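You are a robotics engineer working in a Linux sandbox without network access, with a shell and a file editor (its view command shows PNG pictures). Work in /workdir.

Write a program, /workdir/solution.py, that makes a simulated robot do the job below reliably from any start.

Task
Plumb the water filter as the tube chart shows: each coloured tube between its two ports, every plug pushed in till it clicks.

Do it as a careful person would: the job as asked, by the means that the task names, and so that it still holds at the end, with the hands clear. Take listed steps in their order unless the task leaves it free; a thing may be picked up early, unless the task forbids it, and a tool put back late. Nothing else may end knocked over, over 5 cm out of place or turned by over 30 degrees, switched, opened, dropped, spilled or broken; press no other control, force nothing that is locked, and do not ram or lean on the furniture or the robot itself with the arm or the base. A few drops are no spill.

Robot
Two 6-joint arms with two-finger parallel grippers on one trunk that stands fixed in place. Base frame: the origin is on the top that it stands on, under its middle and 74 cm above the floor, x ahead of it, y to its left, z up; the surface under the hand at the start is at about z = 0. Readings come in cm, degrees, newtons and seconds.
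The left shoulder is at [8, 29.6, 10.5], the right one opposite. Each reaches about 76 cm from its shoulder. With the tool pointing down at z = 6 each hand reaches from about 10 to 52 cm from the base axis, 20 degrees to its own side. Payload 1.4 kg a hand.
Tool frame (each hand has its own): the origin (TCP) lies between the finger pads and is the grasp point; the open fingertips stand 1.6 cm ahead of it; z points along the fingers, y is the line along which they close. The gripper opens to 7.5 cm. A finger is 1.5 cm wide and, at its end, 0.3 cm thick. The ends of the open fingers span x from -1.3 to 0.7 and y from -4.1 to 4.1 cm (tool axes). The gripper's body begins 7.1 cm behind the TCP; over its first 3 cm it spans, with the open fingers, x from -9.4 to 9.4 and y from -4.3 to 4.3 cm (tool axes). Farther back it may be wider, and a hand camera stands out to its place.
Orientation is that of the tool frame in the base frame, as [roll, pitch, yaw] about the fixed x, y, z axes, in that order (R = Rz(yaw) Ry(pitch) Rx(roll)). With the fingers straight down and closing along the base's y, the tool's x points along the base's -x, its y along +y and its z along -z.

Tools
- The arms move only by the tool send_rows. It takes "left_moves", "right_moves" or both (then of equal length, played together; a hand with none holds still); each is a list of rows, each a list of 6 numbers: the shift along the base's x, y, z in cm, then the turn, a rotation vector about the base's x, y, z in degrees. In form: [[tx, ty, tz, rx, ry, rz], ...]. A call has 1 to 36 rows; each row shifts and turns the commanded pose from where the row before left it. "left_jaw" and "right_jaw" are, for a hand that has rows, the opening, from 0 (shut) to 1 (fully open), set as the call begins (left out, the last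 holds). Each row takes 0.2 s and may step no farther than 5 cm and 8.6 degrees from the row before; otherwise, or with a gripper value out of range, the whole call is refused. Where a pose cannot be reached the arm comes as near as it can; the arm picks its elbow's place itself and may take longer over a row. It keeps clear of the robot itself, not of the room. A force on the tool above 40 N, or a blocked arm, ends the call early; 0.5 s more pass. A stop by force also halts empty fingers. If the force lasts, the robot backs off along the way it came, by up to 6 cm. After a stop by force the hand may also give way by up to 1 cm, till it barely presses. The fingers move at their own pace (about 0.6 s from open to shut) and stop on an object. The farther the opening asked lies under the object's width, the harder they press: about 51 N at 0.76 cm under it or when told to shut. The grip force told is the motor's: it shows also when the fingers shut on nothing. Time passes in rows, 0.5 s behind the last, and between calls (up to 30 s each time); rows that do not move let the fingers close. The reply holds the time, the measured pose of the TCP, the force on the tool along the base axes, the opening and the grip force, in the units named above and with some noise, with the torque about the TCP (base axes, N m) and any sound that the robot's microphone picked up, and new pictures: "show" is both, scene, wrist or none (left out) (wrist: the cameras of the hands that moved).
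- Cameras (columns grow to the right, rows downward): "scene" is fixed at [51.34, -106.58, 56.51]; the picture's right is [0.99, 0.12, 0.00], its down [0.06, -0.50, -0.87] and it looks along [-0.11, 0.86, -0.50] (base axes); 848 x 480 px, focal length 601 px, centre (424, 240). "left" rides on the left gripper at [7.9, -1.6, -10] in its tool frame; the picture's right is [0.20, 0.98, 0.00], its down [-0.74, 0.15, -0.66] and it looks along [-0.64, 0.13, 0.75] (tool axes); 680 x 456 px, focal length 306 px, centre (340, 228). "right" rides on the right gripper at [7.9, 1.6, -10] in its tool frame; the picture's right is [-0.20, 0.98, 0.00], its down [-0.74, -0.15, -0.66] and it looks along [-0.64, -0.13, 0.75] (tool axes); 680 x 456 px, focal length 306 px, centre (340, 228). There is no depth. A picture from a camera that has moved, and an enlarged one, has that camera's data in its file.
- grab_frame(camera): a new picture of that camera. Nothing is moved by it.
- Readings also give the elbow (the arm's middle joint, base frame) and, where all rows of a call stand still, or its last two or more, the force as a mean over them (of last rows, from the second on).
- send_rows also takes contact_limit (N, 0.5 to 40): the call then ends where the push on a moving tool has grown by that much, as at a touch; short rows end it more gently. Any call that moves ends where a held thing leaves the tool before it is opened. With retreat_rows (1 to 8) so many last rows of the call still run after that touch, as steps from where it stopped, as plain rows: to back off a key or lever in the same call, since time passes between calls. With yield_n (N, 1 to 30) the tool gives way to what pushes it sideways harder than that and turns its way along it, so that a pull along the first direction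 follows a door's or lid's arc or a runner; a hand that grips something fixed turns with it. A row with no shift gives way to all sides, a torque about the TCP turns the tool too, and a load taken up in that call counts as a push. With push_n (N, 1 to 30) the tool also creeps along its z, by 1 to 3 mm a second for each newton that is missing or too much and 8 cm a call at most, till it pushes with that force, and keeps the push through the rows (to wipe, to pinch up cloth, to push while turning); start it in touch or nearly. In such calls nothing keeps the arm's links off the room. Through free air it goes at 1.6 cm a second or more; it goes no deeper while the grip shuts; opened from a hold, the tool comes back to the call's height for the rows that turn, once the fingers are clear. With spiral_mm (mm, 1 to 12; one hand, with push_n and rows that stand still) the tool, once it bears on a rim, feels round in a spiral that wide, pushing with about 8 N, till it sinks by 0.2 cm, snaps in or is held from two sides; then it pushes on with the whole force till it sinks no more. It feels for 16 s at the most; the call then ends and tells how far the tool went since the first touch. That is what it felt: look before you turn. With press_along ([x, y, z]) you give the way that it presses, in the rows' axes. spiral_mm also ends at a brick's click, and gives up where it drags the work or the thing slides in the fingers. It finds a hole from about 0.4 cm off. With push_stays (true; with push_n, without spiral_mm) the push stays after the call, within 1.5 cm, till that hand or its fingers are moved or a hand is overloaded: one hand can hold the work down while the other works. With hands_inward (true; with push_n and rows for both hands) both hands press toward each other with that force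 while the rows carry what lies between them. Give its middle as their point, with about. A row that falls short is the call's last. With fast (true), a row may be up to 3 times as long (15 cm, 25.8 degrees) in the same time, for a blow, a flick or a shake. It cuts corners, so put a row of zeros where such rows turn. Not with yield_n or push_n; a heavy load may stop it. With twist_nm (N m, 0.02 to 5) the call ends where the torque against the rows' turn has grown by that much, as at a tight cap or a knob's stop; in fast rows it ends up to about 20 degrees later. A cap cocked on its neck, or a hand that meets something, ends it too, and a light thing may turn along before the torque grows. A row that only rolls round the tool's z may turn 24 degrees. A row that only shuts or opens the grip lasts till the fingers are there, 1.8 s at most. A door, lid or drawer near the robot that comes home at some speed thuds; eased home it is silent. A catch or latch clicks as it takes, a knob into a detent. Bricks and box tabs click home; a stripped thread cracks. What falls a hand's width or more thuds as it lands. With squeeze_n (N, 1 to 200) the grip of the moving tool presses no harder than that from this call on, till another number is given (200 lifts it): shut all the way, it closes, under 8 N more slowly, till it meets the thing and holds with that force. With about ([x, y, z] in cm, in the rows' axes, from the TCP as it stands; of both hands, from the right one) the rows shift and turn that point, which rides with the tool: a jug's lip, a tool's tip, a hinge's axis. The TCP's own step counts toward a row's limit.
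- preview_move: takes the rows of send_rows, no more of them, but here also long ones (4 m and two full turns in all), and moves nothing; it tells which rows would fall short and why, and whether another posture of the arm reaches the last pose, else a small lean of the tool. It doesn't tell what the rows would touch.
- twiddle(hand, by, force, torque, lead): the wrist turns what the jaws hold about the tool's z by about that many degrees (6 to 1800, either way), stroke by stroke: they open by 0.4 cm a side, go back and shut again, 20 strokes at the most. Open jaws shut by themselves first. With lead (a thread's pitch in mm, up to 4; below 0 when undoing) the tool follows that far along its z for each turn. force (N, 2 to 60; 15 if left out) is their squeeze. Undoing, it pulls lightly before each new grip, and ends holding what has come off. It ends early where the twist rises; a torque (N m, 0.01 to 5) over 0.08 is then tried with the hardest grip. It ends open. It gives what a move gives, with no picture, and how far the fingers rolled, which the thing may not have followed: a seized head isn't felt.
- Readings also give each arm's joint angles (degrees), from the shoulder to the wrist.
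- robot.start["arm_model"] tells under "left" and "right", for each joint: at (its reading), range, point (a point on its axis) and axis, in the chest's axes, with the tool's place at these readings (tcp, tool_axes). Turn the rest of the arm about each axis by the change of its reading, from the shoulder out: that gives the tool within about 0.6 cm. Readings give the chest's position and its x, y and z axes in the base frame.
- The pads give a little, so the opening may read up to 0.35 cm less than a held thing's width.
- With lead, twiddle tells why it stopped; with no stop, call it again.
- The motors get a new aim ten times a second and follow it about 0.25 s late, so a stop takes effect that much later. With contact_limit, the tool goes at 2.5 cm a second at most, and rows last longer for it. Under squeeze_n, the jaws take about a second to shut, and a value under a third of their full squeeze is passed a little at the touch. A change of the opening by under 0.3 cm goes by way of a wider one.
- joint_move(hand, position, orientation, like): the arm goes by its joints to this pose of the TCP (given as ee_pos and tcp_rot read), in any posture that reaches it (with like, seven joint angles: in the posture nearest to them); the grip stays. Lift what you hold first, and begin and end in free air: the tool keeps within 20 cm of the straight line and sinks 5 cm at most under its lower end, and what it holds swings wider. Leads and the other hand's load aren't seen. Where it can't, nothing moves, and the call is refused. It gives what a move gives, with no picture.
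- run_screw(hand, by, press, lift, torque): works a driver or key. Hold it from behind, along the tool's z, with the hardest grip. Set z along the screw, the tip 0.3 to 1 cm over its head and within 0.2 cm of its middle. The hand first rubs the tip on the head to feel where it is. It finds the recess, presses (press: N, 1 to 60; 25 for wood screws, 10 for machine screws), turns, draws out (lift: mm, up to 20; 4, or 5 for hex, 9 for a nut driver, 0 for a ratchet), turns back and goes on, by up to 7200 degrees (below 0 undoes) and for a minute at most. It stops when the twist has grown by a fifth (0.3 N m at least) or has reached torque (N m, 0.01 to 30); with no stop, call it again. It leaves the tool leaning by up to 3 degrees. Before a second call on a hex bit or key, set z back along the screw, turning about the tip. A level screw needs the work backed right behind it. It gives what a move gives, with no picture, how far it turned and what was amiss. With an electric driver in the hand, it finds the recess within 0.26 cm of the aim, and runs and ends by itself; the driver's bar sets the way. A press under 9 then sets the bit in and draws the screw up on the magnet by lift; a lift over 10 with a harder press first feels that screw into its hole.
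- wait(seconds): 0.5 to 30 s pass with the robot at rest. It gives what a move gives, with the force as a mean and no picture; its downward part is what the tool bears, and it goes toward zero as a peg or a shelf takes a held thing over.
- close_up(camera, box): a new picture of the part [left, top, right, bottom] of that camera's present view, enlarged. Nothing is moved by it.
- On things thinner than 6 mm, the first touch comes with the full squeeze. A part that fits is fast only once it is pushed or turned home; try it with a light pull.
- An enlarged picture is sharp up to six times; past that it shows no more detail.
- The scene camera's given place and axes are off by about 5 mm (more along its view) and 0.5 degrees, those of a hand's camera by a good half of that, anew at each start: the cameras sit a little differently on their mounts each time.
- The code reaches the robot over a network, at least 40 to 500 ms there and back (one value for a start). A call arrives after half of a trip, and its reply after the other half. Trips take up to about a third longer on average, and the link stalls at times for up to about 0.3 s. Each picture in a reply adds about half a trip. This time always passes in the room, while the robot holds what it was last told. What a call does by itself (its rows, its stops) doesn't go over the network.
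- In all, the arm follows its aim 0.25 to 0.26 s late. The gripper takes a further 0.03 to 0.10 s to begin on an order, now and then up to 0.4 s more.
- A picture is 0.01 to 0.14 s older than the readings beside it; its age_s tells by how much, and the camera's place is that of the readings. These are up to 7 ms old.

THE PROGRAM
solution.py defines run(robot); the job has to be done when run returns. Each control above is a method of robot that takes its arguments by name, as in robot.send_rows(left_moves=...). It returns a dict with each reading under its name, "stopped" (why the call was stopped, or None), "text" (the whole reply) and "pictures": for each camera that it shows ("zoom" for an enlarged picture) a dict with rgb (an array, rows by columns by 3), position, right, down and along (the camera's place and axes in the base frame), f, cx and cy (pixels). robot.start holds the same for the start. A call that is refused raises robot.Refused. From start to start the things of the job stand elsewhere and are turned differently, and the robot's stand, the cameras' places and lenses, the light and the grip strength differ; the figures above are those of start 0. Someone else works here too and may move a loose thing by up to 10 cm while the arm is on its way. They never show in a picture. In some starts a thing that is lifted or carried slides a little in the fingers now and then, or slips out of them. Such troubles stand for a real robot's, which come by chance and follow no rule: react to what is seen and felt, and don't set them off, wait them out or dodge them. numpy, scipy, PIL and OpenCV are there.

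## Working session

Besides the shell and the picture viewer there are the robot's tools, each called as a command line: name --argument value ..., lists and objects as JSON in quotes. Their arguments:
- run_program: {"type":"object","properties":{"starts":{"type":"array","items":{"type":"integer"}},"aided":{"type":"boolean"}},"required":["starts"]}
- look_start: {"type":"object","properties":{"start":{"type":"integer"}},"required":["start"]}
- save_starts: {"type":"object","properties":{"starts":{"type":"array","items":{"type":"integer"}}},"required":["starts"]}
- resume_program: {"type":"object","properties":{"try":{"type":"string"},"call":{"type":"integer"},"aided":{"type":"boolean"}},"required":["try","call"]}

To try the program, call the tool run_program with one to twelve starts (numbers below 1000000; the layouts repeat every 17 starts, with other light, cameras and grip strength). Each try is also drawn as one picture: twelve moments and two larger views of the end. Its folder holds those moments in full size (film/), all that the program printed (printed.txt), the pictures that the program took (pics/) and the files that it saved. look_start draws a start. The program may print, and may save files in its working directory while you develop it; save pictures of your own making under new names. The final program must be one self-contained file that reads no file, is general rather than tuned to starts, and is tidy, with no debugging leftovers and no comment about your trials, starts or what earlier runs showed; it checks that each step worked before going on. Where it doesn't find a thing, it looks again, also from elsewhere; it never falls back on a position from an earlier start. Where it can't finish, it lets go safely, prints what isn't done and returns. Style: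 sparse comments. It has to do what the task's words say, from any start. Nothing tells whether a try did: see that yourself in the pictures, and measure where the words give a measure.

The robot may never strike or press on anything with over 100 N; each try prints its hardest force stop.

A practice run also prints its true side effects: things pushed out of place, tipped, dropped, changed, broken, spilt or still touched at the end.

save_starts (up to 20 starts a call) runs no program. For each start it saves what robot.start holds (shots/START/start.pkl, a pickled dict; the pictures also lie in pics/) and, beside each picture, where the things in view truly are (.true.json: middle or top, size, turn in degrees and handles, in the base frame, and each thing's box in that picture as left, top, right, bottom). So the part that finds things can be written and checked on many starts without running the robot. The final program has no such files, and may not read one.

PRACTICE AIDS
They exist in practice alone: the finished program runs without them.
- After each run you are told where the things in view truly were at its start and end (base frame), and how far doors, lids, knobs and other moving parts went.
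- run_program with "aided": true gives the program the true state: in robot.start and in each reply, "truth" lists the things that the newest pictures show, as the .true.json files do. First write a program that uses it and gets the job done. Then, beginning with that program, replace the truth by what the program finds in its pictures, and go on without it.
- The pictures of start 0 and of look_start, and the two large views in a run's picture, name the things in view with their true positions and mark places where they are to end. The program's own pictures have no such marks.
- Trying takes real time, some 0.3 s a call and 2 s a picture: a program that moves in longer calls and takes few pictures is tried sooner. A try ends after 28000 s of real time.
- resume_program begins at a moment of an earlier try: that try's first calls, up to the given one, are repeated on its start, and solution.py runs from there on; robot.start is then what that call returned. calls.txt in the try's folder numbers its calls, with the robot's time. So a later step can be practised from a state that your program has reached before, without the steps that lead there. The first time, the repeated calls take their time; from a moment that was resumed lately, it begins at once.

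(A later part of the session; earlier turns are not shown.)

```bash
cd /workdir; cat parts/p6_plan.py
```

```text
SLANT, PLUMB = np.float64(-41), np.float64(90)
OPEN, AJAR, NARROW, LIFT = 3.4, 3.0, 2.6, 12.0
FIRST, SECOND = (3.5, 3.9), (1.5, 3.0)  # how far over and behind its port a first and a second plug arrive
STEM = PLUG_TIP - PLUG_FRONT
FINGERTIPS = np.array([(x, y, 1.6) for x in (0.55, -0.3) for y in (-0.85, 0.85)])
BEARINGS = np.arange(0, 360, 10.)


def usual_grip(theta):
    """A plug's middle and axis in the tool's axes; one that can be pushed in is held by its rear."""
    t = np.radians(theta)
    axis, pad = np.stack([np.sin(t), 0 * t, np.cos(t)], -1), np.array([0.05, 0, 1.0])
    return pad + ((abs(theta) < 55) * (1.3 - axis @ pad))[..., None] * axis, axis


def slant_of(grip):
    return np.degrees(np.arctan2(grip[1][..., 0], grip[1][..., 2]))


def grip_of(tool, middle, axis):
    """How the fingers hold a plug that they have closed on."""
    return apply(inverse(tool), middle) * [1, 0, 1], unit(axis @ tool[:3, :3] * [1, 0, 1])


def holding(grip, middle, axis, closing):
    """Tool poses that bring a held plug to a place, with the fingers closing along a direction."""
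    R = tool_axes(axis, closing, slant_of(grip))
    return pose(R, middle - (R @ grip[0][..., None])[..., 0])


def spun(axis, theta, spin):
    """The line of closing that is level, with the fingers pointing down, when spin is 0."""
    across = unit(np.cross(axis, UP) + [1e-6, 0, 0]) * np.sign(theta)[..., None]
    spin = np.radians(spin)[..., None]
    return np.cos(spin) * across + np.sin(spin) * np.cross(axis, across)


def grasps(middle, axis, theta, spin=0.0):
    T = holding(usual_grip(theta), middle, axis, spun(axis, theta, spin))
    return shifted(T, np.maximum(0.1 - apply(T, FINGERTIPS)[..., 2].min(-1), 0)[..., None] * UP)


def drawn_back(T, axis, back, up):
    """The tool moved away from a plug, across its axis."""
    return shifted(T, np.asarray(back)[..., None] * np.cross(axis, T[..., :3, 1]) + np.asarray(up)[..., None] * UP)


def u_line(middle, axis, side, length):
    """Points along a tube in its rest shape, from one plug's tip round to the other's."""
    back = np.array([-PLUG_TIP, 2, length / 2, length - 2, length, length - 2, length / 2, 2, -PLUG_TIP])
    across = U_WIDTH * np.array([0, 0, 0, 0, 0.5, 1, 1, 1, 1])
    return middle[..., None, :] - back[:, None] * axis[..., None, :] + across[:, None] * side[..., None, :]


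def hanging_line(middle, axis, side, length):
    """The like for a tube that is held by one plug; its far half hangs from the bend, down to the table."""
    bend = middle + length * unit(-axis - 0.27 * norm(axis[..., :2])[..., None] * UP)
    leg = unit(0.9 * axis - UP)
    line = np.stack([middle + PLUG_TIP * axis, middle - 2 * axis, (middle - length * axis + 2 * bend + 3 * middle) / 6, bend,
                     *(bend + 4.2 * side + k * leg for k in (2, length / 2, length, length + 4.5))], -2)
    return np.maximum(line, [-999, -999, PLUG_RADIUS])


def densify(line, parts=3):
    steps = np.arange((line.shape[-2] - 1) * parts + 1) / parts
    return np.maximum(1 - abs(steps[:, None] - np.arange(line.shape[-2])), 0) @ line


def plug_rod(middle, axis):
    return rods([middle + 0.9 * axis, middle - 0.8 * axis], PLUG_RADIUS)


def arch_rods(a, b, axis, length):
    """The space in and under a tube from an upright plug at a to a plug at b, whose end makes the last two rods."""
    span = (b - a) * [1, 1, 0]
    rise = np.sqrt(max(length ** 2 - 0.2 * norm(span) ** 2, 16))
    level = np.array([[0.4], [0.6], [0.82], [1]])
    lean = -axis * [1, 1, 0] * 0.25 / max(norm(axis[:2]), 0.25)
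    middle = (a + b) / 2 + rise * (level * UP + level ** 1.3 * lean)
    half = np.array([[0.44], [0.36], [0.22], [0.02]]) * span + np.array([[0.3], [0.6], [1.1], [0.4]]) * unit(span)
    return np.concatenate([rods([a, *(middle - half), *(middle + half)[::-1]], 0.7),
                           np.c_[middle - half, middle + half, np.full(4, 0.3)][:3],
                           rods([middle[0] + half[0], b], 0.5), plug_rod(b, axis)])


def ease(room, poses, gap, ignore=(), enough=36, bonus=0.0, spare=4):
    """How comfortable each sequence of tool poses is: about 1 at best, below -5 if it is not possible.

    The most promising ones are tried till enough are found.
    """
    q = room.cal.reading(poses)
    limber = np.minimum(joint_room(q).min(-1) - spare, 12) / 20
    for T in room.mishaps:
        bonus = bonus - 0.5 * (norm(apply(poses[:, 0], MARKS) - apply(T, MARKS)).max(1) < 3.5)
    order = np.argsort(-limber - bonus)
    order, rated = order[limber[order] > 0][:300], np.full(len(q), -9.0)
    for part in np.array_split(order, 1 + len(order) // 20):
        firm, soft = room.clearances(q[part].reshape(-1, 6), gap, ignore).reshape(q[part].shape[:2] + (2,)).min(1).T
        rated[part] = np.where(firm < -0.25, -9, limber[part] + 1.5 * np.minimum(firm, 0.2) + 0.3 * np.minimum(soft, 0.6)
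                               + 0.4 * np.minimum(soft + 0.6, 0))
        if (rated > 0).sum() >= enough:
            break
    return rated + bonus


def port_ease(room, port, grip, colour, hover, spare=4):
    """The ease of pushing a held plug into a port and leaving it, for each bearing."""
    seated = holding(grip, port + PLUG_FRONT * UP, -UP, room.across(BEARINGS))
    poses = [seated, *(drawn_back(seated, -UP, *step) for step in ((0, hover[0] + STEM), (hover[1], hover[0] + STEM), (4, 1)))]
    aims = sprung(np.nan_to_num(room.cal.reading(seated)), grip[0] + PLUG_TIP * grip[1], np.array([0, 0, 23, 0, 0, 0]))
    strain = np.minimum(own_room(aims, *body_spheres('right', aims, forward('right', aims), 1.3)[:2]) - 1.5, joint_room(aims) / 3)
    return ease(room, np.stack(poses, 1), 2.2, (colour,), bonus=0.25 * np.clip(strain, -4, 0), spare=spare)


def withdrawal(T, axis, back, early, late, parts):
    """Poses by which the hand draws back from a standing plug, rising at once or toward the end."""
    return np.stack([drawn_back(T, axis, back * part, early * (1 - np.exp(-back * part / 1.4)) + late * part ** 2)
                     for part in parts], -3)


def way_out(room, T, axis, gap):
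    """The best such way that ends clear of the tubes."""
    back, early, late = grid([4., 5.5, 7, 9], [0., 1, 2, 3.2], [0.5, 2, 4])
    poses = withdrawal(T, axis, back, early, late, (0.1, 0.2, 0.35, 0.5, 0.7, 1))
    q = room.cal.reading(poses)
    free = room.clearances(q.reshape(-1, 6), gap).reshape(q.shape[:2] + (2,))
    rated = (5 * np.minimum(free[..., 0], 0.5).mean(1) + 3 * np.minimum(free[..., 0].min(1), 0)
             + 0.5 * np.minimum(free[..., 1], 0).mean(1) + np.minimum(free[:, -1].min(1), 1.2)
             - 0.05 * np.hypot(back, early + late) + 0.5 * np.minimum(joint_room(q).min(1) - 3, 0))
    return poses[rated.argmax()]


def lift_of(plug):
    return max(PORT_TOP + PLUG_TIP + SECOND[0] - plug[0][2], 0.8) * UP


def second_grasp(room, colour, seat, plug, length, ends):
    """The best way to take a hanging plug to a port, whose ease is given for each slant.

    Gives its rating, the slant and spin of the grasp, and the bearing at the port.
    """
    room = copy.copy(room)
    room.tubes = {**room.tubes, colour: np.r_[arch_rods(seat, *plug[:2], length)[:-2], plug_rod(seat, -UP)]}
    theta, spin = grid(list(ends), BEARINGS)
    T = grasps(plug[0], plug[1], theta, spin)
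    twist = angle(T[:, None, :3, 1] * [1, 1, 0], room.across(BEARINGS))
    then = np.array([ends[t] for t in theta]) - (twist / 90) ** 2
    way = withdrawal(T, plug[1], 5., np.clip(7.8 - plug[0][2], 0, 3), 1., (0, 0.2, 0.45, 1))
    low = plug[0][2] < LOW
    # At a steep slant the hand's camera bears on the tube's bend, and a plug with nothing under it gives way
    risk = np.maximum(theta + 37, 0) / 25 * (1 + (T[:, :3, 1] @ (seat - plug[0]) > -1)) * (1 + 2 * low)
    rated = ease(room, np.concatenate([way, shifted(T, lift_of(plug))[:, None]], 1), AJAR, enough=40,
                 bonus=then.max(1) - abs(theta + 40) / 100 - risk - 0.3 * low)
    k = rated.argmax()
    return rated[k], theta[k], spin[k], BEARINGS[then[k].argmax()]


def end_ease(room, port, colour):
    return {theta: port_ease(room, port, usual_grip(theta), colour, SECOND) for theta in np.arange(-45, -14, 5.)}


def rest_places(room, seat, away):
    """Where the free plug may come to rest beside a seated one: on a cartridge's crest, or hanging lower."""
    x, y, _ = apply(inverse(room.cal.board), seat + BESIDE * away)
    crest = CARTRIDGES[abs(CARTRIDGES - y).argmin()]
    off = abs(y - crest) if abs(x) < 6.8 else 9
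    places = [(x, y, ON_CREST)] * int(off < 1.2) + [(x, y + max(3 - off, 0) * np.sign(y - crest), HANGING)] * int(off > 0.5)
    return apply(room.cal.board, places)


def crest_place(room, seat, away):
    """The nearest place on a cartridge where that plug can be stood instead; or None."""
    places = apply(room.cal.board, np.stack(grid(np.arange(-5.5, 5.6, 0.25), CARTRIDGES, [ON_CREST]), 1))
    shift = norm((places - seat - BESIDE * away)[:, :2]) + 9 * (norm((places - seat)[:, :2]) < 3.9)
    return places[shift.argmin()] if shift.min() < 4 else None


def detour_rating(room, colour, seat, away, length, ends):
    """The rating for standing a low plug on a cartridge, and taking it from there."""
    crest = crest_place(room, seat, away)
    return -3 if crest is None else max(second_grasp(room, colour, seat, (crest, leaning(seat, crest)), length, ends)[0] - 0.9, -3)


def first_ports(room, colour, ports, length):
    """For either side (along the tool's y) that the other plug may be on: a rating, a port and a bearing."""
    places = apply(room.cal.board, PORT_XYZ[ports])
    ends, best = [end_ease(room, place, colour) for place in places], {}
    for k in (0, 1):
        seat, first = places[k] + PLUG_FRONT * UP, port_ease(room, places[k], usual_grip(SLANT), colour, FIRST)
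        for side in (1, -1):
            away = side * room.across(BEARINGS)
            crowd = room.tube_distance(densify(u_line(seat, -UP, away, length)), (colour,)).min(1)
            rated = first + 0.3 * np.minimum(crowd - 2, 0) - (angle(away, places[1 - k] - places[k]) / 80) ** 2
            rests = [rest_places(room, seat, direction) for direction in away]
            promise = rated + 0.35 * np.array([rest[:, 2].mean() for rest in rests])
            for j in [j for j in np.argsort(-promise)[:3] if rated[j] > max(best.get(side, (0,))[0] - 2.2, -2)]:
                then = [second_grasp(room, colour, seat, (rest, leaning(seat, rest)), length, ends[1 - k])[0] for rest in rests[j]]
                if min(then) < 1.2:
                    then = np.maximum(then, detour_rating(room, colour, seat, away[j], length, ends[1 - k]))
                best[side] = max(best.get(side, (-9,)), (rated[j] + np.mean(then), ports[k], BEARINGS[j]))
    return best


def plumbing_order(room, tubes):
    """The hand works best from the side where no tube stands yet, so it goes outward from the best first tube."""
    tubes = sorted(tubes, key=lambda tube: -PORT_XYZ[tube.ports, 1].sum())

    def rating(tube, done):
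        then = copy.copy(room)
        then.plugged = {port for other in done for port in other.ports}
        then.tubes = {other.colour: arch_rods(*apply(room.cal.board, PORT_XYZ[other.ports] + PLUG_FRONT * UP), -UP, other.length)
                      for other in done}
        return max(first_ports(then, tube.colour, tube.ports, tube.length).values(), default=(-9,))[0]

    rightward = np.array([rating(tube, tubes[:k]) for k, tube in enumerate(tubes)])
    leftward = np.array([rating(tube, tubes[k + 1:]) for k, tube in enumerate(tubes)])
    others = np.cumsum(leftward) - leftward + rightward.sum() - np.cumsum(rightward)
    first = max(np.argsort(-others - np.maximum(leftward, rightward))[:3], key=lambda k: others[k] + rating(tubes[k], []))
    return tubes[first:] + tubes[:first][::-1]


def pick_ways(T, lift):
    return np.stack([T, shifted(T, 5 * UP), shifted(T, lift * UP)], -3)


def finger_room(plug, closing, others, gap):
    """The opening and the sideways shift that keep the fingers off other plugs."""
    sides = np.full(2, gap / 2)
    for other in others:
        offset = other[0] - plug[0]
        if abs(offset @ plug[1]) < 2.6:
            k = int(offset @ closing > 0)
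            sides[k] = np.clip(abs(offset @ closing) / 2 - 0.15, 0.85, sides[k])
    return sides.sum(), (sides[1] - sides[0]) / 2 * closing


def places_to_lay(room, colour, length, side, start, theta):
    """Free places (midway between the plugs), directions, tool poses and ratings for a tube to be picked at a slant."""
    x, y, yaw = grid(np.arange(-20, 75, 2.5), np.arange(-90, 35, 2.5), np.arange(0, 360, 10.))
    centre = np.stack([x, y, np.full_like(x, PLUG_RADIUS)], 1)
    keep = np.maximum(room.overhang(centre), room.overhang(centre - length * heading(yaw)) - 3) < 0
    keep[keep] = np.repeat(room.firm_distance(centre[::36], False) > 4, 36)[keep]
    centre, yaw = centre[keep], yaw[keep]
    for swing in (10, -10):
        middle = centre - side * U_WIDTH / 2 * heading(yaw + 90)
        q = in_parts(room.cal.reading, pick_ways(grasps(middle, heading(yaw + swing), theta), 9), 1000)
        keep = (joint_room(q).min(1) > 6) & ((theta == SLANT) | (abs(q[:, 0, 5]) < 70))
        centre, yaw, middle = centre[keep], yaw[keep], middle[keep]
    line = densify(u_line(middle, heading(yaw), side * heading(yaw + 90), length), 2)
    firm = in_parts(lambda part: room.firm_distance(part, False).min(1), line)
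    soft = in_parts(lambda part: room.tube_distance(part, (colour,)).min(1), line)
    rated = 0.3 * (np.minimum(np.minimum(firm, soft + 0.5), 3.5) - 3.5)
    rated -= (norm(centre - start) + norm(centre - room.cal.board[:3, 3])) / 150
    picks = np.concatenate([pick_ways(grasps(middle, heading(yaw + swing), theta), 9)[:, ::2] for swing in (10, -10)], 1)
    return [values[firm > 1.5] for values in (centre, yaw, picks, rated - (theta != SLANT))]


def lay_way(room, colour, grip, places):
    """The rating and the tool pose for laying down a tube; its other plug is on the grip's side grip[2]."""
    centre, yaw, picks, rated = (np.repeat(values, 3, 0) for values in places)
    theta, axis = slant_of(grip), heading(yaw)
    closing = spun(axis, theta, np.tile([0., -20, 20], len(places[0])))
    dip = np.radians(max(-SLANT - abs(theta), 0) if theta < 0 else max(60 - theta, 0))
    T = holding(grip, centre - grip[2] * U_WIDTH / 2 * spun(axis, theta, 0.0) + (0.15 + PLUG_TIP * np.sin(dip)) * UP,
                np.cos(dip) * axis - np.sin(dip) * UP, closing)
    T = shifted(T, np.maximum(0.25 - apply(T, FINGERTIPS)[..., 2].min(-1), 0)[:, None] * UP)
    ways, rated = pick_ways(T, LIFT), rated - 0.8 * abs(closing[:, 2])
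    keep = joint_room(room.cal.reading(ways)).min(1) > 4
    if not keep.any():
        return -9, None
    rated = ease(room, np.concatenate([ways[keep], picks[keep]], 1), 2.6, (colour,), 12, rated[keep])
    return rated.max(), T[keep][rated.argmax()]


def lies_flat(plug):
    return abs(plug[1][2]) < 0.2 and plug[0][2] < 1.5


def pick_options(room, colour, plugs):
    """Ways to take a plug of a free tube: rating, side of the other plug, plug, slant, spin, skew, other plugs.

    A lying plug may be taken at a skew; the closing fingers then turn it.
    """
    options = []
    for plug in plugs:
        others = [other for other in plugs if other is not plug] or [(room.tubes[colour][:, :3].mean(0),)]
        for low, high in ((60, 95), (100, 115), (120, 135), (-130, -100), (-95, -75), (-70, -15), (SLANT, SLANT)):
            theta, spin, skew = grid(np.arange(low, high + 1, 5.), np.arange(-180, 180, 7.5), np.arange(-40, 41, 10.))
            keep = (skew == 0) | (abs(spin) < 25) & (abs(theta) > 70) & lies_flat(plug)
            theta, spin, skew = theta[keep], spin[keep], skew[keep]
            T = grasps(plug[0], turn(skew[:, None] * UP) @ plug[1], theta, spin)
            askew = abs(T[:, 2, 1]) + np.maximum(T[:, 2, 2] + 0.3, 0)
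            bonus = -3 * askew - abs(skew) / 60 - abs(abs(theta) - 90) / 150 + 0.1 * min(plug[2] - 0.6, 0)
            rated = ease(room, pick_ways(T, 9)[askew < 0.7], NARROW, (colour,), 5, bonus[askew < 0.7])
            if rated.size and rated.max() > -5:
                k = np.flatnonzero(askew < 0.7)[rated.argmax()]
                side = np.sign(T[k, :3, 1] @ (others[0][0] - plug[0]))
                options.append((rated.max(), side, plug, theta[k], spin[k], skew[k], others))
    return sorted(options, key=lambda option: -option[0])


def turning_pick(room, colour, options, places):
    """The best of these ways to take a tube that lets it be laid at one of the places; or None."""
    best, choice = -5, None
    for option in options:
        if option[0] + 0.5 > best:
            rating = option[0] + lay_way(room, colour, (*usual_grip(option[3]), option[1]), places)[0]
            best, choice = (rating, option) if rating > best else (best, choice)
    return choice


def vantage(room, now, gap, points, slopes, distances, apart=(), ignore=(), wide=False):
    """A posture near `now` from which the hand's camera sees these points, and not as the eyes `apart` do.

    With wide, they may lie toward a side of the picture.
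    """
    bearing, slope, distance = grid(np.arange(0, 360, 15.), slopes, distances)
    toward = -(np.sin(np.radians(slope))[:, None] * heading(bearing) + np.cos(np.radians(slope))[:, None] * UP)
    eyes = points.mean(0) - distance[:, None] * toward
    sight = points[:, None, None] + np.arange(1.5, 18)[:, None] * unit(eyes - points[:, None])[:, :, None]
    cost = 200 * ramp(room.distance(sight, ignore).min(2), 0.6, 0).mean(0) + 3 * (distance - min(distances))
    for eye in apart:
        cost += 8 * np.maximum(55 - angle(toward, points.mean(0) - eye), 0)
    k, roll, aside = grid(np.arange(len(eyes)), np.arange(0, 360, 20.), [0, -0.5, 0.5] if wide else [0])
    R = turn(toward[k] * roll[:, None]) @ turn_onto(unit([0, -0.36, 1] + aside[:, None] * [1, 0.1, 0]), toward[k])
    q = in_parts(room.cal.reading, pose(R, eyes[k]) @ inverse(room.cal.mount), 2000)
    order = np.flatnonzero(joint_room(q) > 6)
    order = order[np.argsort((cost[k] + norm((q - now) * [1.5, 1, 1, 1, 1, 0.7]))[order])][:1500]
    for part in np.array_split(order, 1 + len(order) // 30):
        good = room.clearance(q[part], gap) > 2
        if good.any():
            return q[part[good.argmax()]]
    raise Setback('there is no place to look from')
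```

```bash
cd /workdir; cat parts/p5_sight.py
```

```text
# Hue and its tolerance, least saturation, and the chroma from which on a colour counts a little and fully
HUES = {'red': (3, 20, 0.25, 0.2, 0.6), 'orange': (25, 18, 0.45, 0.27, 0.65), 'yellow': (51, 22, 0.2, 0.18, 0.7),
        'green': (130, 55, 0.1, 0.05, 0.32), 'blue': (224, 22, 0.25, 0.1, 0.5)}
COLOURS = [*HUES, 'black']
RING = heading(np.arange(0, 360, 45.))[:, :2]
BALL = unit(np.stack(grid(*[[-1, -0.4, 0.4, 1]] * 3), 1))


def ramp(value, low, high):
    return np.clip((value - low) / (high - low), 0, 1)


def plate_colour(views, board):
    rim = [(x, y, 0.5) for x in np.linspace(-12, 12, 13) for y in (-20, 20)]
    rim = apply(board, rim + [(x, y, 0.5) for x in (-12.1, 12.1) for y in np.linspace(-20, 20, 13)])
    seen = np.concatenate([view.sample(view.pixels(), view.project(rim)[None])[0] for view in views])
    seen = seen[np.isfinite(seen).all(1)]
    return np.median(seen[seen.sum(1) >= np.median(seen.sum(1))], 0)


def tint(view, colour, white):
    """The view's picture in four layers: how much each pixel looks like a colour, and its balanced rgb."""
    rgb = cv2.GaussianBlur(view.rgb.astype(np.float32), (0, 0), np.clip(view.f / 700, 0.6, 2)) / np.float32(white)
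    hue, saturation, value = cv2.split(cv2.cvtColor(rgb, cv2.COLOR_RGB2HSV))
    if colour == 'black':
        like = np.clip(1.15 - np.hypot(saturation / 0.42, np.maximum(value - 0.4, 0) / 0.45), 0, 1)
    else:
        middle, tolerance, pale, weak, full = HUES[colour]
        like = (ramp(abs(wrap(hue - middle)), tolerance, 0.4 * tolerance) * ramp(saturation, pale, pale + 0.18)
                * ramp(saturation * value, weak, full))
    layers = np.dstack([like, rgb]).astype(np.float32)
    layers[view.hidden > 0] = np.nan
    return layers


def plug_outline(eye, middle, axis):
    """Points on the outlines of plugs as seen from an eye, their outward normals and their weights."""
    toward = eye - middle
    height = (toward * axis).sum(-1, keepdims=True)
    radial = toward - height * axis
    far = norm(radial)[:, None]
    u, v = unit(radial)[:, None], np.cross(axis, unit(radial))[:, None]
    graze = np.arccos(PLUG_RADIUS / np.maximum(far, PLUG_RADIUS))
    side_on = far / norm(toward)[:, None]
    flank = np.tile(np.r_[np.linspace(-0.95, 0.95, 5), -1.72], (len(middle), 2))
    arc = np.linspace(-0.85, 0.85, 8)
    facing, behind = graze * arc, np.pi + (np.pi - graze) * arc
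    phi = np.c_[graze * np.repeat([-1, 1], 6), np.where(height > PLUG_FRONT, behind, facing),
                np.where(height < -PLUG_FRONT, behind, facing)]
    along = np.c_[flank, np.full_like(facing, PLUG_FRONT), np.full_like(facing, -PLUG_FRONT - 0.03)]
    radius = np.where(along < -1.5, 0.46, PLUG_RADIUS)
    out = np.cos(phi)[..., None] * u + np.sin(phi)[..., None] * v
    points = middle[:, None] + along[..., None] * axis[:, None] + radius[..., None] * out
    tangent = np.cross(axis[:, None], out)
    tangent[:, :12] = axis[:, None]
    normal = unit(np.cross(tangent, points - eye))
    normal *= np.sign((normal * (points - middle[:, None])).sum(-1, keepdims=True))
    weight = np.ones_like(phi)
    weight[:, :12] = np.where(flank < -1.5, ramp(side_on, 0.72, 0.85), side_on)
    weight[:, 20:] = 1 - ramp(side_on, 0.25, 0.5) * np.maximum(abs(np.sin(phi[:, 20:])) < 0.7, ramp(side_on, 0.6, 0.8))
    return points, normal, weight


def plug_match(shots, middle, axis, blur):
    """How well plugs at these poses fit each of the tinted views (about 1 at best)."""
    scores = []
    for view, layers in shots:
        eye = view.camera[:3, 3]
        points, normal, weight = plug_outline(eye, middle, axis)
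        pixel = norm(middle.mean(0) - eye) / view.f
        edge = 0
        for depth in (max(blur, 1.6 * pixel), max(0.4 * blur, 0.8 * pixel)):
            inner, outer = (view.sample_at(layers, points + k * depth * normal) for k in (-1, 1))
            step = np.minimum(abs(inner - outer)[..., 1:].max(-1) / 0.25, 1)
            edge = edge + np.nan_to_num(0.35 * (inner - outer)[..., 0] + 0.15 * step * (0.3 + 0.7 * inner[..., 0]), nan=0.1)
        spine = middle[:, None] + np.array([-3.2, -2.6, -2.0, -1.0, 0, 0.8, 1.9, 2.35])[:, None] * axis[:, None]
        seen = view.sample_at(layers, spine)
        like, stem = np.nan_to_num(seen[..., 0], nan=0.4), seen[:, 6:, 1:]
        grey = np.nan_to_num(ramp(np.ptp(stem, axis=2), 0.16, 0.06) * ramp(stem.mean(2), 0.4, 0.6), nan=0.3)
        side_on = ramp(norm(np.cross(unit(eye - middle), axis)), 0.3, 0.6)
        scores.append(0.7 * (edge * weight).sum(1) / weight.sum(1) + 0.1 * like[:, 3:6].mean(1)
                      + 0.12 * side_on * (like[:, :3].mean(1) + (grey - like[:, 6:]).mean(1)))
    return np.array(scores)


def fit_plug(shots, middle, axis, spread, frame=np.eye(3), pull=0.0):
    """The best plug near a guess, within a spread of shifts and turns in a frame; and its match in each view."""
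    rng = np.random.default_rng(1)
    mean, cover = np.zeros(6), np.eye(6)

    def placed(v):
        return middle + (v * spread)[:, :3] @ frame.T, turn((v * spread)[:, 3:] @ frame.T) @ axis

    for blur in (0.35, 0.25, 0.2, 0.15, 0.12, 0.1, 0.08, 0.07, 0.06):
        v = rng.multivariate_normal(mean, cover, 200)
        elite = v[np.argsort(pull * (v * v).sum(1) - plug_match(shots, *placed(v), blur).mean(0))[:22]]
        mean, cover = elite.mean(0), 0.15 * cover + 1.2 * (elite - mean).T @ (elite - mean) / len(elite)
    middle, axis = placed(mean[None])
    return middle[0], axis[0], plug_match(shots, middle, axis, 0.25)[:, 0]


def sharp_edges(view):
    """Two layers with the cosine and sine of twice the direction of each sharp edge, strong or faint."""
    size = view.f / 1480
    light = np.log(view.rgb.astype(np.float32) + 25)
    light = 3 * light - 2 * light.mean(2, keepdims=True)
    light = cv2.GaussianBlur(light, (0, 0), 1.2 * size) - cv2.GaussianBlur(light, (0, 0), 4 * size)
    slope = (cv2.Sobel(light, -1, 1, 0) + 1j * cv2.Sobel(light, -1, 0, 1)) * size / 8
    energy = (abs(slope) ** 2).sum(2)
    edges = (slope ** 2).sum(2) / (cv2.GaussianBlur(energy, (0, 0), 3 * size) + 0.3 * energy + 1e-4)
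    return np.dstack([edges.real, edges.imag]).astype(np.float32)


def rim_pattern(view, middle, axis, closing):
    """Pixels on the rims of plugs seen from behind between the fingers, and the edges to be expected there."""
    along, radius = np.repeat([[PLUG_REAR, PLUG_REAR, -1.19, 1.09], [0.42, 0.48, 0.745, 0.745]], 36, 1)
    phi = np.radians(np.arange(144) * 10.)[:, None]
    across = unit(np.cross(axis, closing))[:, None]
    out = np.cos(phi) * across + np.sin(phi) * np.cross(axis[:, None], across)
    points = middle[:, None] + along[:, None] * axis[:, None] + radius[:, None] * out
    bore, neck, shoulder, front = np.split((unit(view.camera[:3, 3] - points) * out).sum(-1), 4, 1)
    weight = np.c_[0.7 + 0 * bore, 1 + 0 * neck, ramp(shoulder, 0.015, -0.015) + 0.4 * ramp(shoulder, 0.02, 0.06),
                   ramp(front, -0.015, 0.015)] * (abs(np.sin(phi[:, 0])) * radius < 0.63) / 36
    uv = view.project(points)
    x, y = unit(view.project(points + 0.01 * np.cross(axis[:, None], out)) - uv).transpose(2, 0, 1)
    return uv, weight[..., None] * np.stack([y * y - x * x, -2 * x * y], -1)


def held_plug(view, tool, grip):
    """How a plug sits in the fingers (middle and axis in the tool's axes), and how well that matches."""
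    R, pivot = tool[:3, :3], grip[0] - 1.2 * grip[1]
    ways = np.array([np.cross([0, 1, 0], grip[1]), [0, 1, 0], unit(pivot - apply(inverse(tool), view.camera[:3, 3]))])
    scale = view.project(apply(tool, pivot + ways[:2])) - view.project(apply(tool, pivot))
    edges, best = sharp_edges(view), np.zeros(5)

    def placed(v):
        axis = turn(v[:, 3:] @ ways[1::-1]) @ grip[1]
        return pivot + v[:, :3] @ ways + 1.2 * axis, axis

    for size, counts in ((1, (18, 9, 1, 14, 0)), (0.4, (3, 3, 2, 3, 3)), (0.2, (2, 2, 2, 2, 2))):
        steps = [size * step * np.arange(-n, n + 1) for step, n in zip((0.033, 0.033, 0.5, 1.5, 1.5), counts)]
        shifts, poses = np.stack(grid(*steps[:2], 0, 0, 0), 1), best + np.stack(grid(0, 0, *steps[2:]), 1)
        middle, axis = placed(poses)
        blurred = cv2.GaussianBlur(edges, (0, 0), (0.6 + 1.4 * size) * view.f / 1480)
        match = np.array([np.einsum('spk,pk->s', view.sample(blurred, uv + (shifts[:, :2] @ scale)[:, None], 0), pattern)
                          for uv, pattern in zip(*rim_pattern(view, apply(tool, middle), axis @ R.T, R[:, 1]))])
        tried = (poses[:, None] + shifts).reshape(-1, 5)
        k = (match.ravel() - 0.02 * ((tried / [0.3, 0.15, 0.6, 8, 2]) ** 2).sum(1)).argmax()
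        best = tried[k]
    return tuple(part[0] for part in placed(best[None])), match.ravel()[k]


def likeness_at(shots, points):
    """Each view's likeness at the points (rows, columns, 3); nan where it doesn't see them."""
    return np.array([view.sample_at(layers[..., 0], points) for view, layers in shots])


def average(values, axis=0):
    return np.nansum(values, axis) / (np.isfinite(values).sum(axis) + 0.1)


def plug_spots(shots, points, count, combine):
    """Those of the points (rows, columns, 3) where the colour is as thick as a plug and no thicker."""
    points = points[combine(likeness_at(shots, points)) > 0.35]
    points = points[::1 + len(points) // 30000]
    if not len(points):
        return []
    thick = []
    for view, layers in shots:
        uv, scale = view.project(points), view.f / norm(points - view.camera[:3, 3])[:, None, None]
        core, around = (view.sample(layers[..., 0], uv[:, None] + r * scale * RING) for r in (0.55, 1.5))
        thick.append(np.sort(core, 1)[:, :4].mean(1) + 0 * core.sum(1) - np.sort(np.nan_to_num(around, nan=0.4), 1)[:, :5].mean(1))
    thick, spots = combine(np.array(thick) + 0 * likeness_at(shots, points[None])[:, 0]), []
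    while len(spots) < count and thick.max() > 0.12:
        spots.append(points[thick.argmax()])
        thick[norm(points - spots[-1]) < 1.2] = 0
    return spots


def distinct(found, least):
    plugs = []
    for middle, axis, score in sorted(found, key=lambda plug: -plug[2]):
        if score > least and all(1.3 < norm(middle - other[0]) < 20 and score > 0.7 * other[2] for other in plugs):
            plugs.append((middle, axis, score))
    return plugs[:2]


def table_grid(centre, reach, step, height):
    x, y = np.meshgrid(*[np.arange(-reach, reach, step)] * 2, indexing='ij')
    return np.stack([x + centre[0], y + centre[1], np.full_like(x, height)], -1)


def lying_plugs(shots, centre, reach, least=0.45):
    """The one or two plugs that lie on the table, as (middle, axis, match)."""
    found = []
    for spot in plug_spots(shots, table_grid(centre, reach, 0.3, PLUG_RADIUS), 6, average):
        near = sorted((s for s in shots if s[0].sees(spot)), key=lambda s: norm(s[0].camera[:3, 3] - spot))[:3]
        if near:
            yaw, along = grid(np.arange(0, 360, 12.), [-0.7, 0, 0.7])
            middles = spot + along[:, None] * heading(yaw)
            k = plug_match(near, middles, heading(yaw), 0.35).mean(0).argmax()
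            middle, axis, match = fit_plug(near, middles[k], heading(yaw[k]), [0.3, 0.3, 0, 0, 0, 8])
            found.append((middle, axis, match.mean()))
    return distinct(found, least)


def leaning(seat, middle):
    """The axis of a half plugged tube's free plug, which leans toward the seated one."""
    return unit(-UP - (0.2 if middle[2] < LOW else 0.11) * unit((middle - seat) * [1, 1, 0]))


def raised_plugs(shots, room, centre, reach, seat=None):
    """The loose plugs near a point, in any pose, that two views or more show; their tube may be in a seat."""
    space = np.concatenate([table_grid(centre, reach, 0.35, z) for z in np.arange(0.75, 10.5, 0.35)])
    found, rng, hanging = [], np.random.default_rng(2), seat is not None

    def fits(middles, axes):
        inside = room.firm_distance(middles[:, None] + np.array([-1, 0.8, 2.2])[:, None] * axes[:, None]) - [0.4, 0.4, -0.2]
        return np.minimum(inside.min(1), 0) + 0.1 * hanging * (-axes[:, 2] - 1) - 0.3 * np.maximum(middles[:, 2] - 9.5, 0)

    def fitted(spot, axes, play):
        middles = spot + rng.uniform(-1.2, 1.2, (len(axes), 1)) * axes
        k = (plug_match(shots, middles, axes, 0.35).mean(0) + 0.5 * fits(middles, axes)).argmax()
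        middle, axis, match = fit_plug(shots, middles[k], axes[k], [0.3, 0.3, 0.3, play, play, play])
        return middle, axis, np.sort(match)[-2:][0] + 0.5 * fits(middle[None], axis[None])[0]

    for spot in plug_spots(shots, space, 6, lambda v: np.sort(np.nan_to_num(v, nan=0.3), 0)[-2:][0]):
        free = fitted(spot, unit(rng.normal(size=(900, 3)) - hanging * UP), 8)
        usual = fitted(spot, np.tile(leaning(seat, spot), (40, 1)), 0) if hanging else free
        found.append(usual if usual[2] > free[2] - 0.15 else free)
    return distinct(found, 0.33)


def tube_trace(shots, plugs):
    """Points, a centimetre or so apart, on the lying tube that starts at these plugs."""
    points = table_grid(plugs[0][0], 22, 0.25, TUBE_RADIUS + 0.1)
    like = average(likeness_at(shots, points)).astype(np.float32)
    ridge = like - cv2.morphologyEx(like, cv2.MORPH_OPEN, np.ones((11, 11))) > 0.3
    parts = ndimage.label(ndimage.binary_dilation(ridge, iterations=2))[0]
    own = parts[np.min([norm(points - middle + 2 * axis) for middle, axis, _ in plugs], 0) < 1]
    points = points[ridge & np.isin(parts, own[own > 0])]
    return points[np.unique(np.round(points / 1.2), axis=0, return_index=True)[1]]


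def chart_points(u, w):
    lean = np.radians(CHART_LEAN)
    return np.stack([w * np.sin(lean), u, 0.2 + w * np.cos(lean)], -1)


def read_chart(views, board, white):
    """The chart's pose and the two ports that it gives each colour; or None."""
    dots = chart_points(0.78 * PORT_XYZ[:, 1], 0.69 * PORT_XYZ[:, 0] + 18.06)
    patch = chart_points(*(0.4 * np.r_[[[0, 0]], RING[::2]]).T) - chart_points(*np.zeros(2))
    spots = (dots[:, None] + patch).reshape(-1, 3)
    views = [view for view in views if apply(inverse(board), view.camera[:3, 3])[0] < 15]
    shots = [[(view, tint(view, colour, white)[..., :1].copy()) for view in views] for colour in COLOURS]

    def colours(places):
        points = apply(board @ pose(turn(places[:, 2:] * UP), places * [1, 1, 0]), spots)
        seen = np.array([average(likeness_at(s, points)) for s in shots])
        return seen.reshape(len(COLOURS), len(places), 12, -1).mean(3)

    def score(places):
        like = colours(places)
        return like.max(0).mean(1) + np.sort(like, 2)[..., -2:].mean((0, 2))

    places = np.stack(grid(np.arange(12, 28, 0.8), np.arange(-15, 15, 0.8), np.arange(-15, 16, 3.)), 1)
    for size in (1, 0.4):
        places = places[in_parts(score, places).argmax()] + size * np.stack(grid(*[np.linspace(-1, 1, 7)] * 3), 1) * [0.6, 0.6, 2]
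    best = places[score(places).argmax()]
    like = colours(best[None])[:, 0]
    ports = {colour: np.flatnonzero(like.argmax(0) == k) for k, colour in enumerate(COLOURS)}
    if like.max(0).min() < 0.3 or any(len(pair) != 2 for pair in ports.values()):
        return None
    return board @ flat_pose(*best), ports


def filter_view(view, room):
    """A copy of a view that knows what the filter covers, with the plugs that are in place hidden."""
    view, eye = copy.copy(view), view.camera[:3, 3]
    view.hidden, view.depth = view.hidden.copy(), np.full(view.hidden.shape, 999, np.float32)
    balls = np.concatenate([np.c_[np.linspace(row[:3], row[3:6], 12), np.full(12, row[6] - 0.1)] for row in room.filter_rods()])
    for ball in balls[np.argsort(-norm(balls[:, :3] - eye))]:
        if (ball[:3] - eye) @ view.camera[:3, 2] > 2 * ball[3]:
            hull = cv2.convexHull(view.project(ball[:3] + ball[3] * BALL).astype(np.int32))
            cv2.fillConvexPoly(view.depth, hull, float(norm(ball[:3] - eye)))
    for k in room.plugged:
        seat = apply(room.cal.board, PORT_XYZ[k])
        view.hide(np.r_[seat + 0.5 * UP + 0.95 * BALL, seat + 2.4 * UP + 0.9 * BALL])
    return view


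def table_view(view, room):
    """A copy of a view with the filter, the chart and the robot hidden."""
    view = copy.copy(view)
    view.hidden = view.hidden.copy()
    view.hide(apply(room.cal.board, np.stack(grid([-12.5, 12.5], [-20.5, 20.5], [0, 0.5]), 1)))
    for row in np.concatenate([room.filter_rods(), room.robot]):
        view.hide(np.maximum(np.r_[row[:3] + row[6] * BALL, row[3:6] + row[6] * BALL], [-99, -99, 0]))
    if room.chart is not None:
        face = chart_points(*grid([-CHART_HALF, CHART_HALF], np.linspace(0, CHART_HEIGHT, 9)))
        view.hide(apply(room.chart, face), 2)
    return view
```

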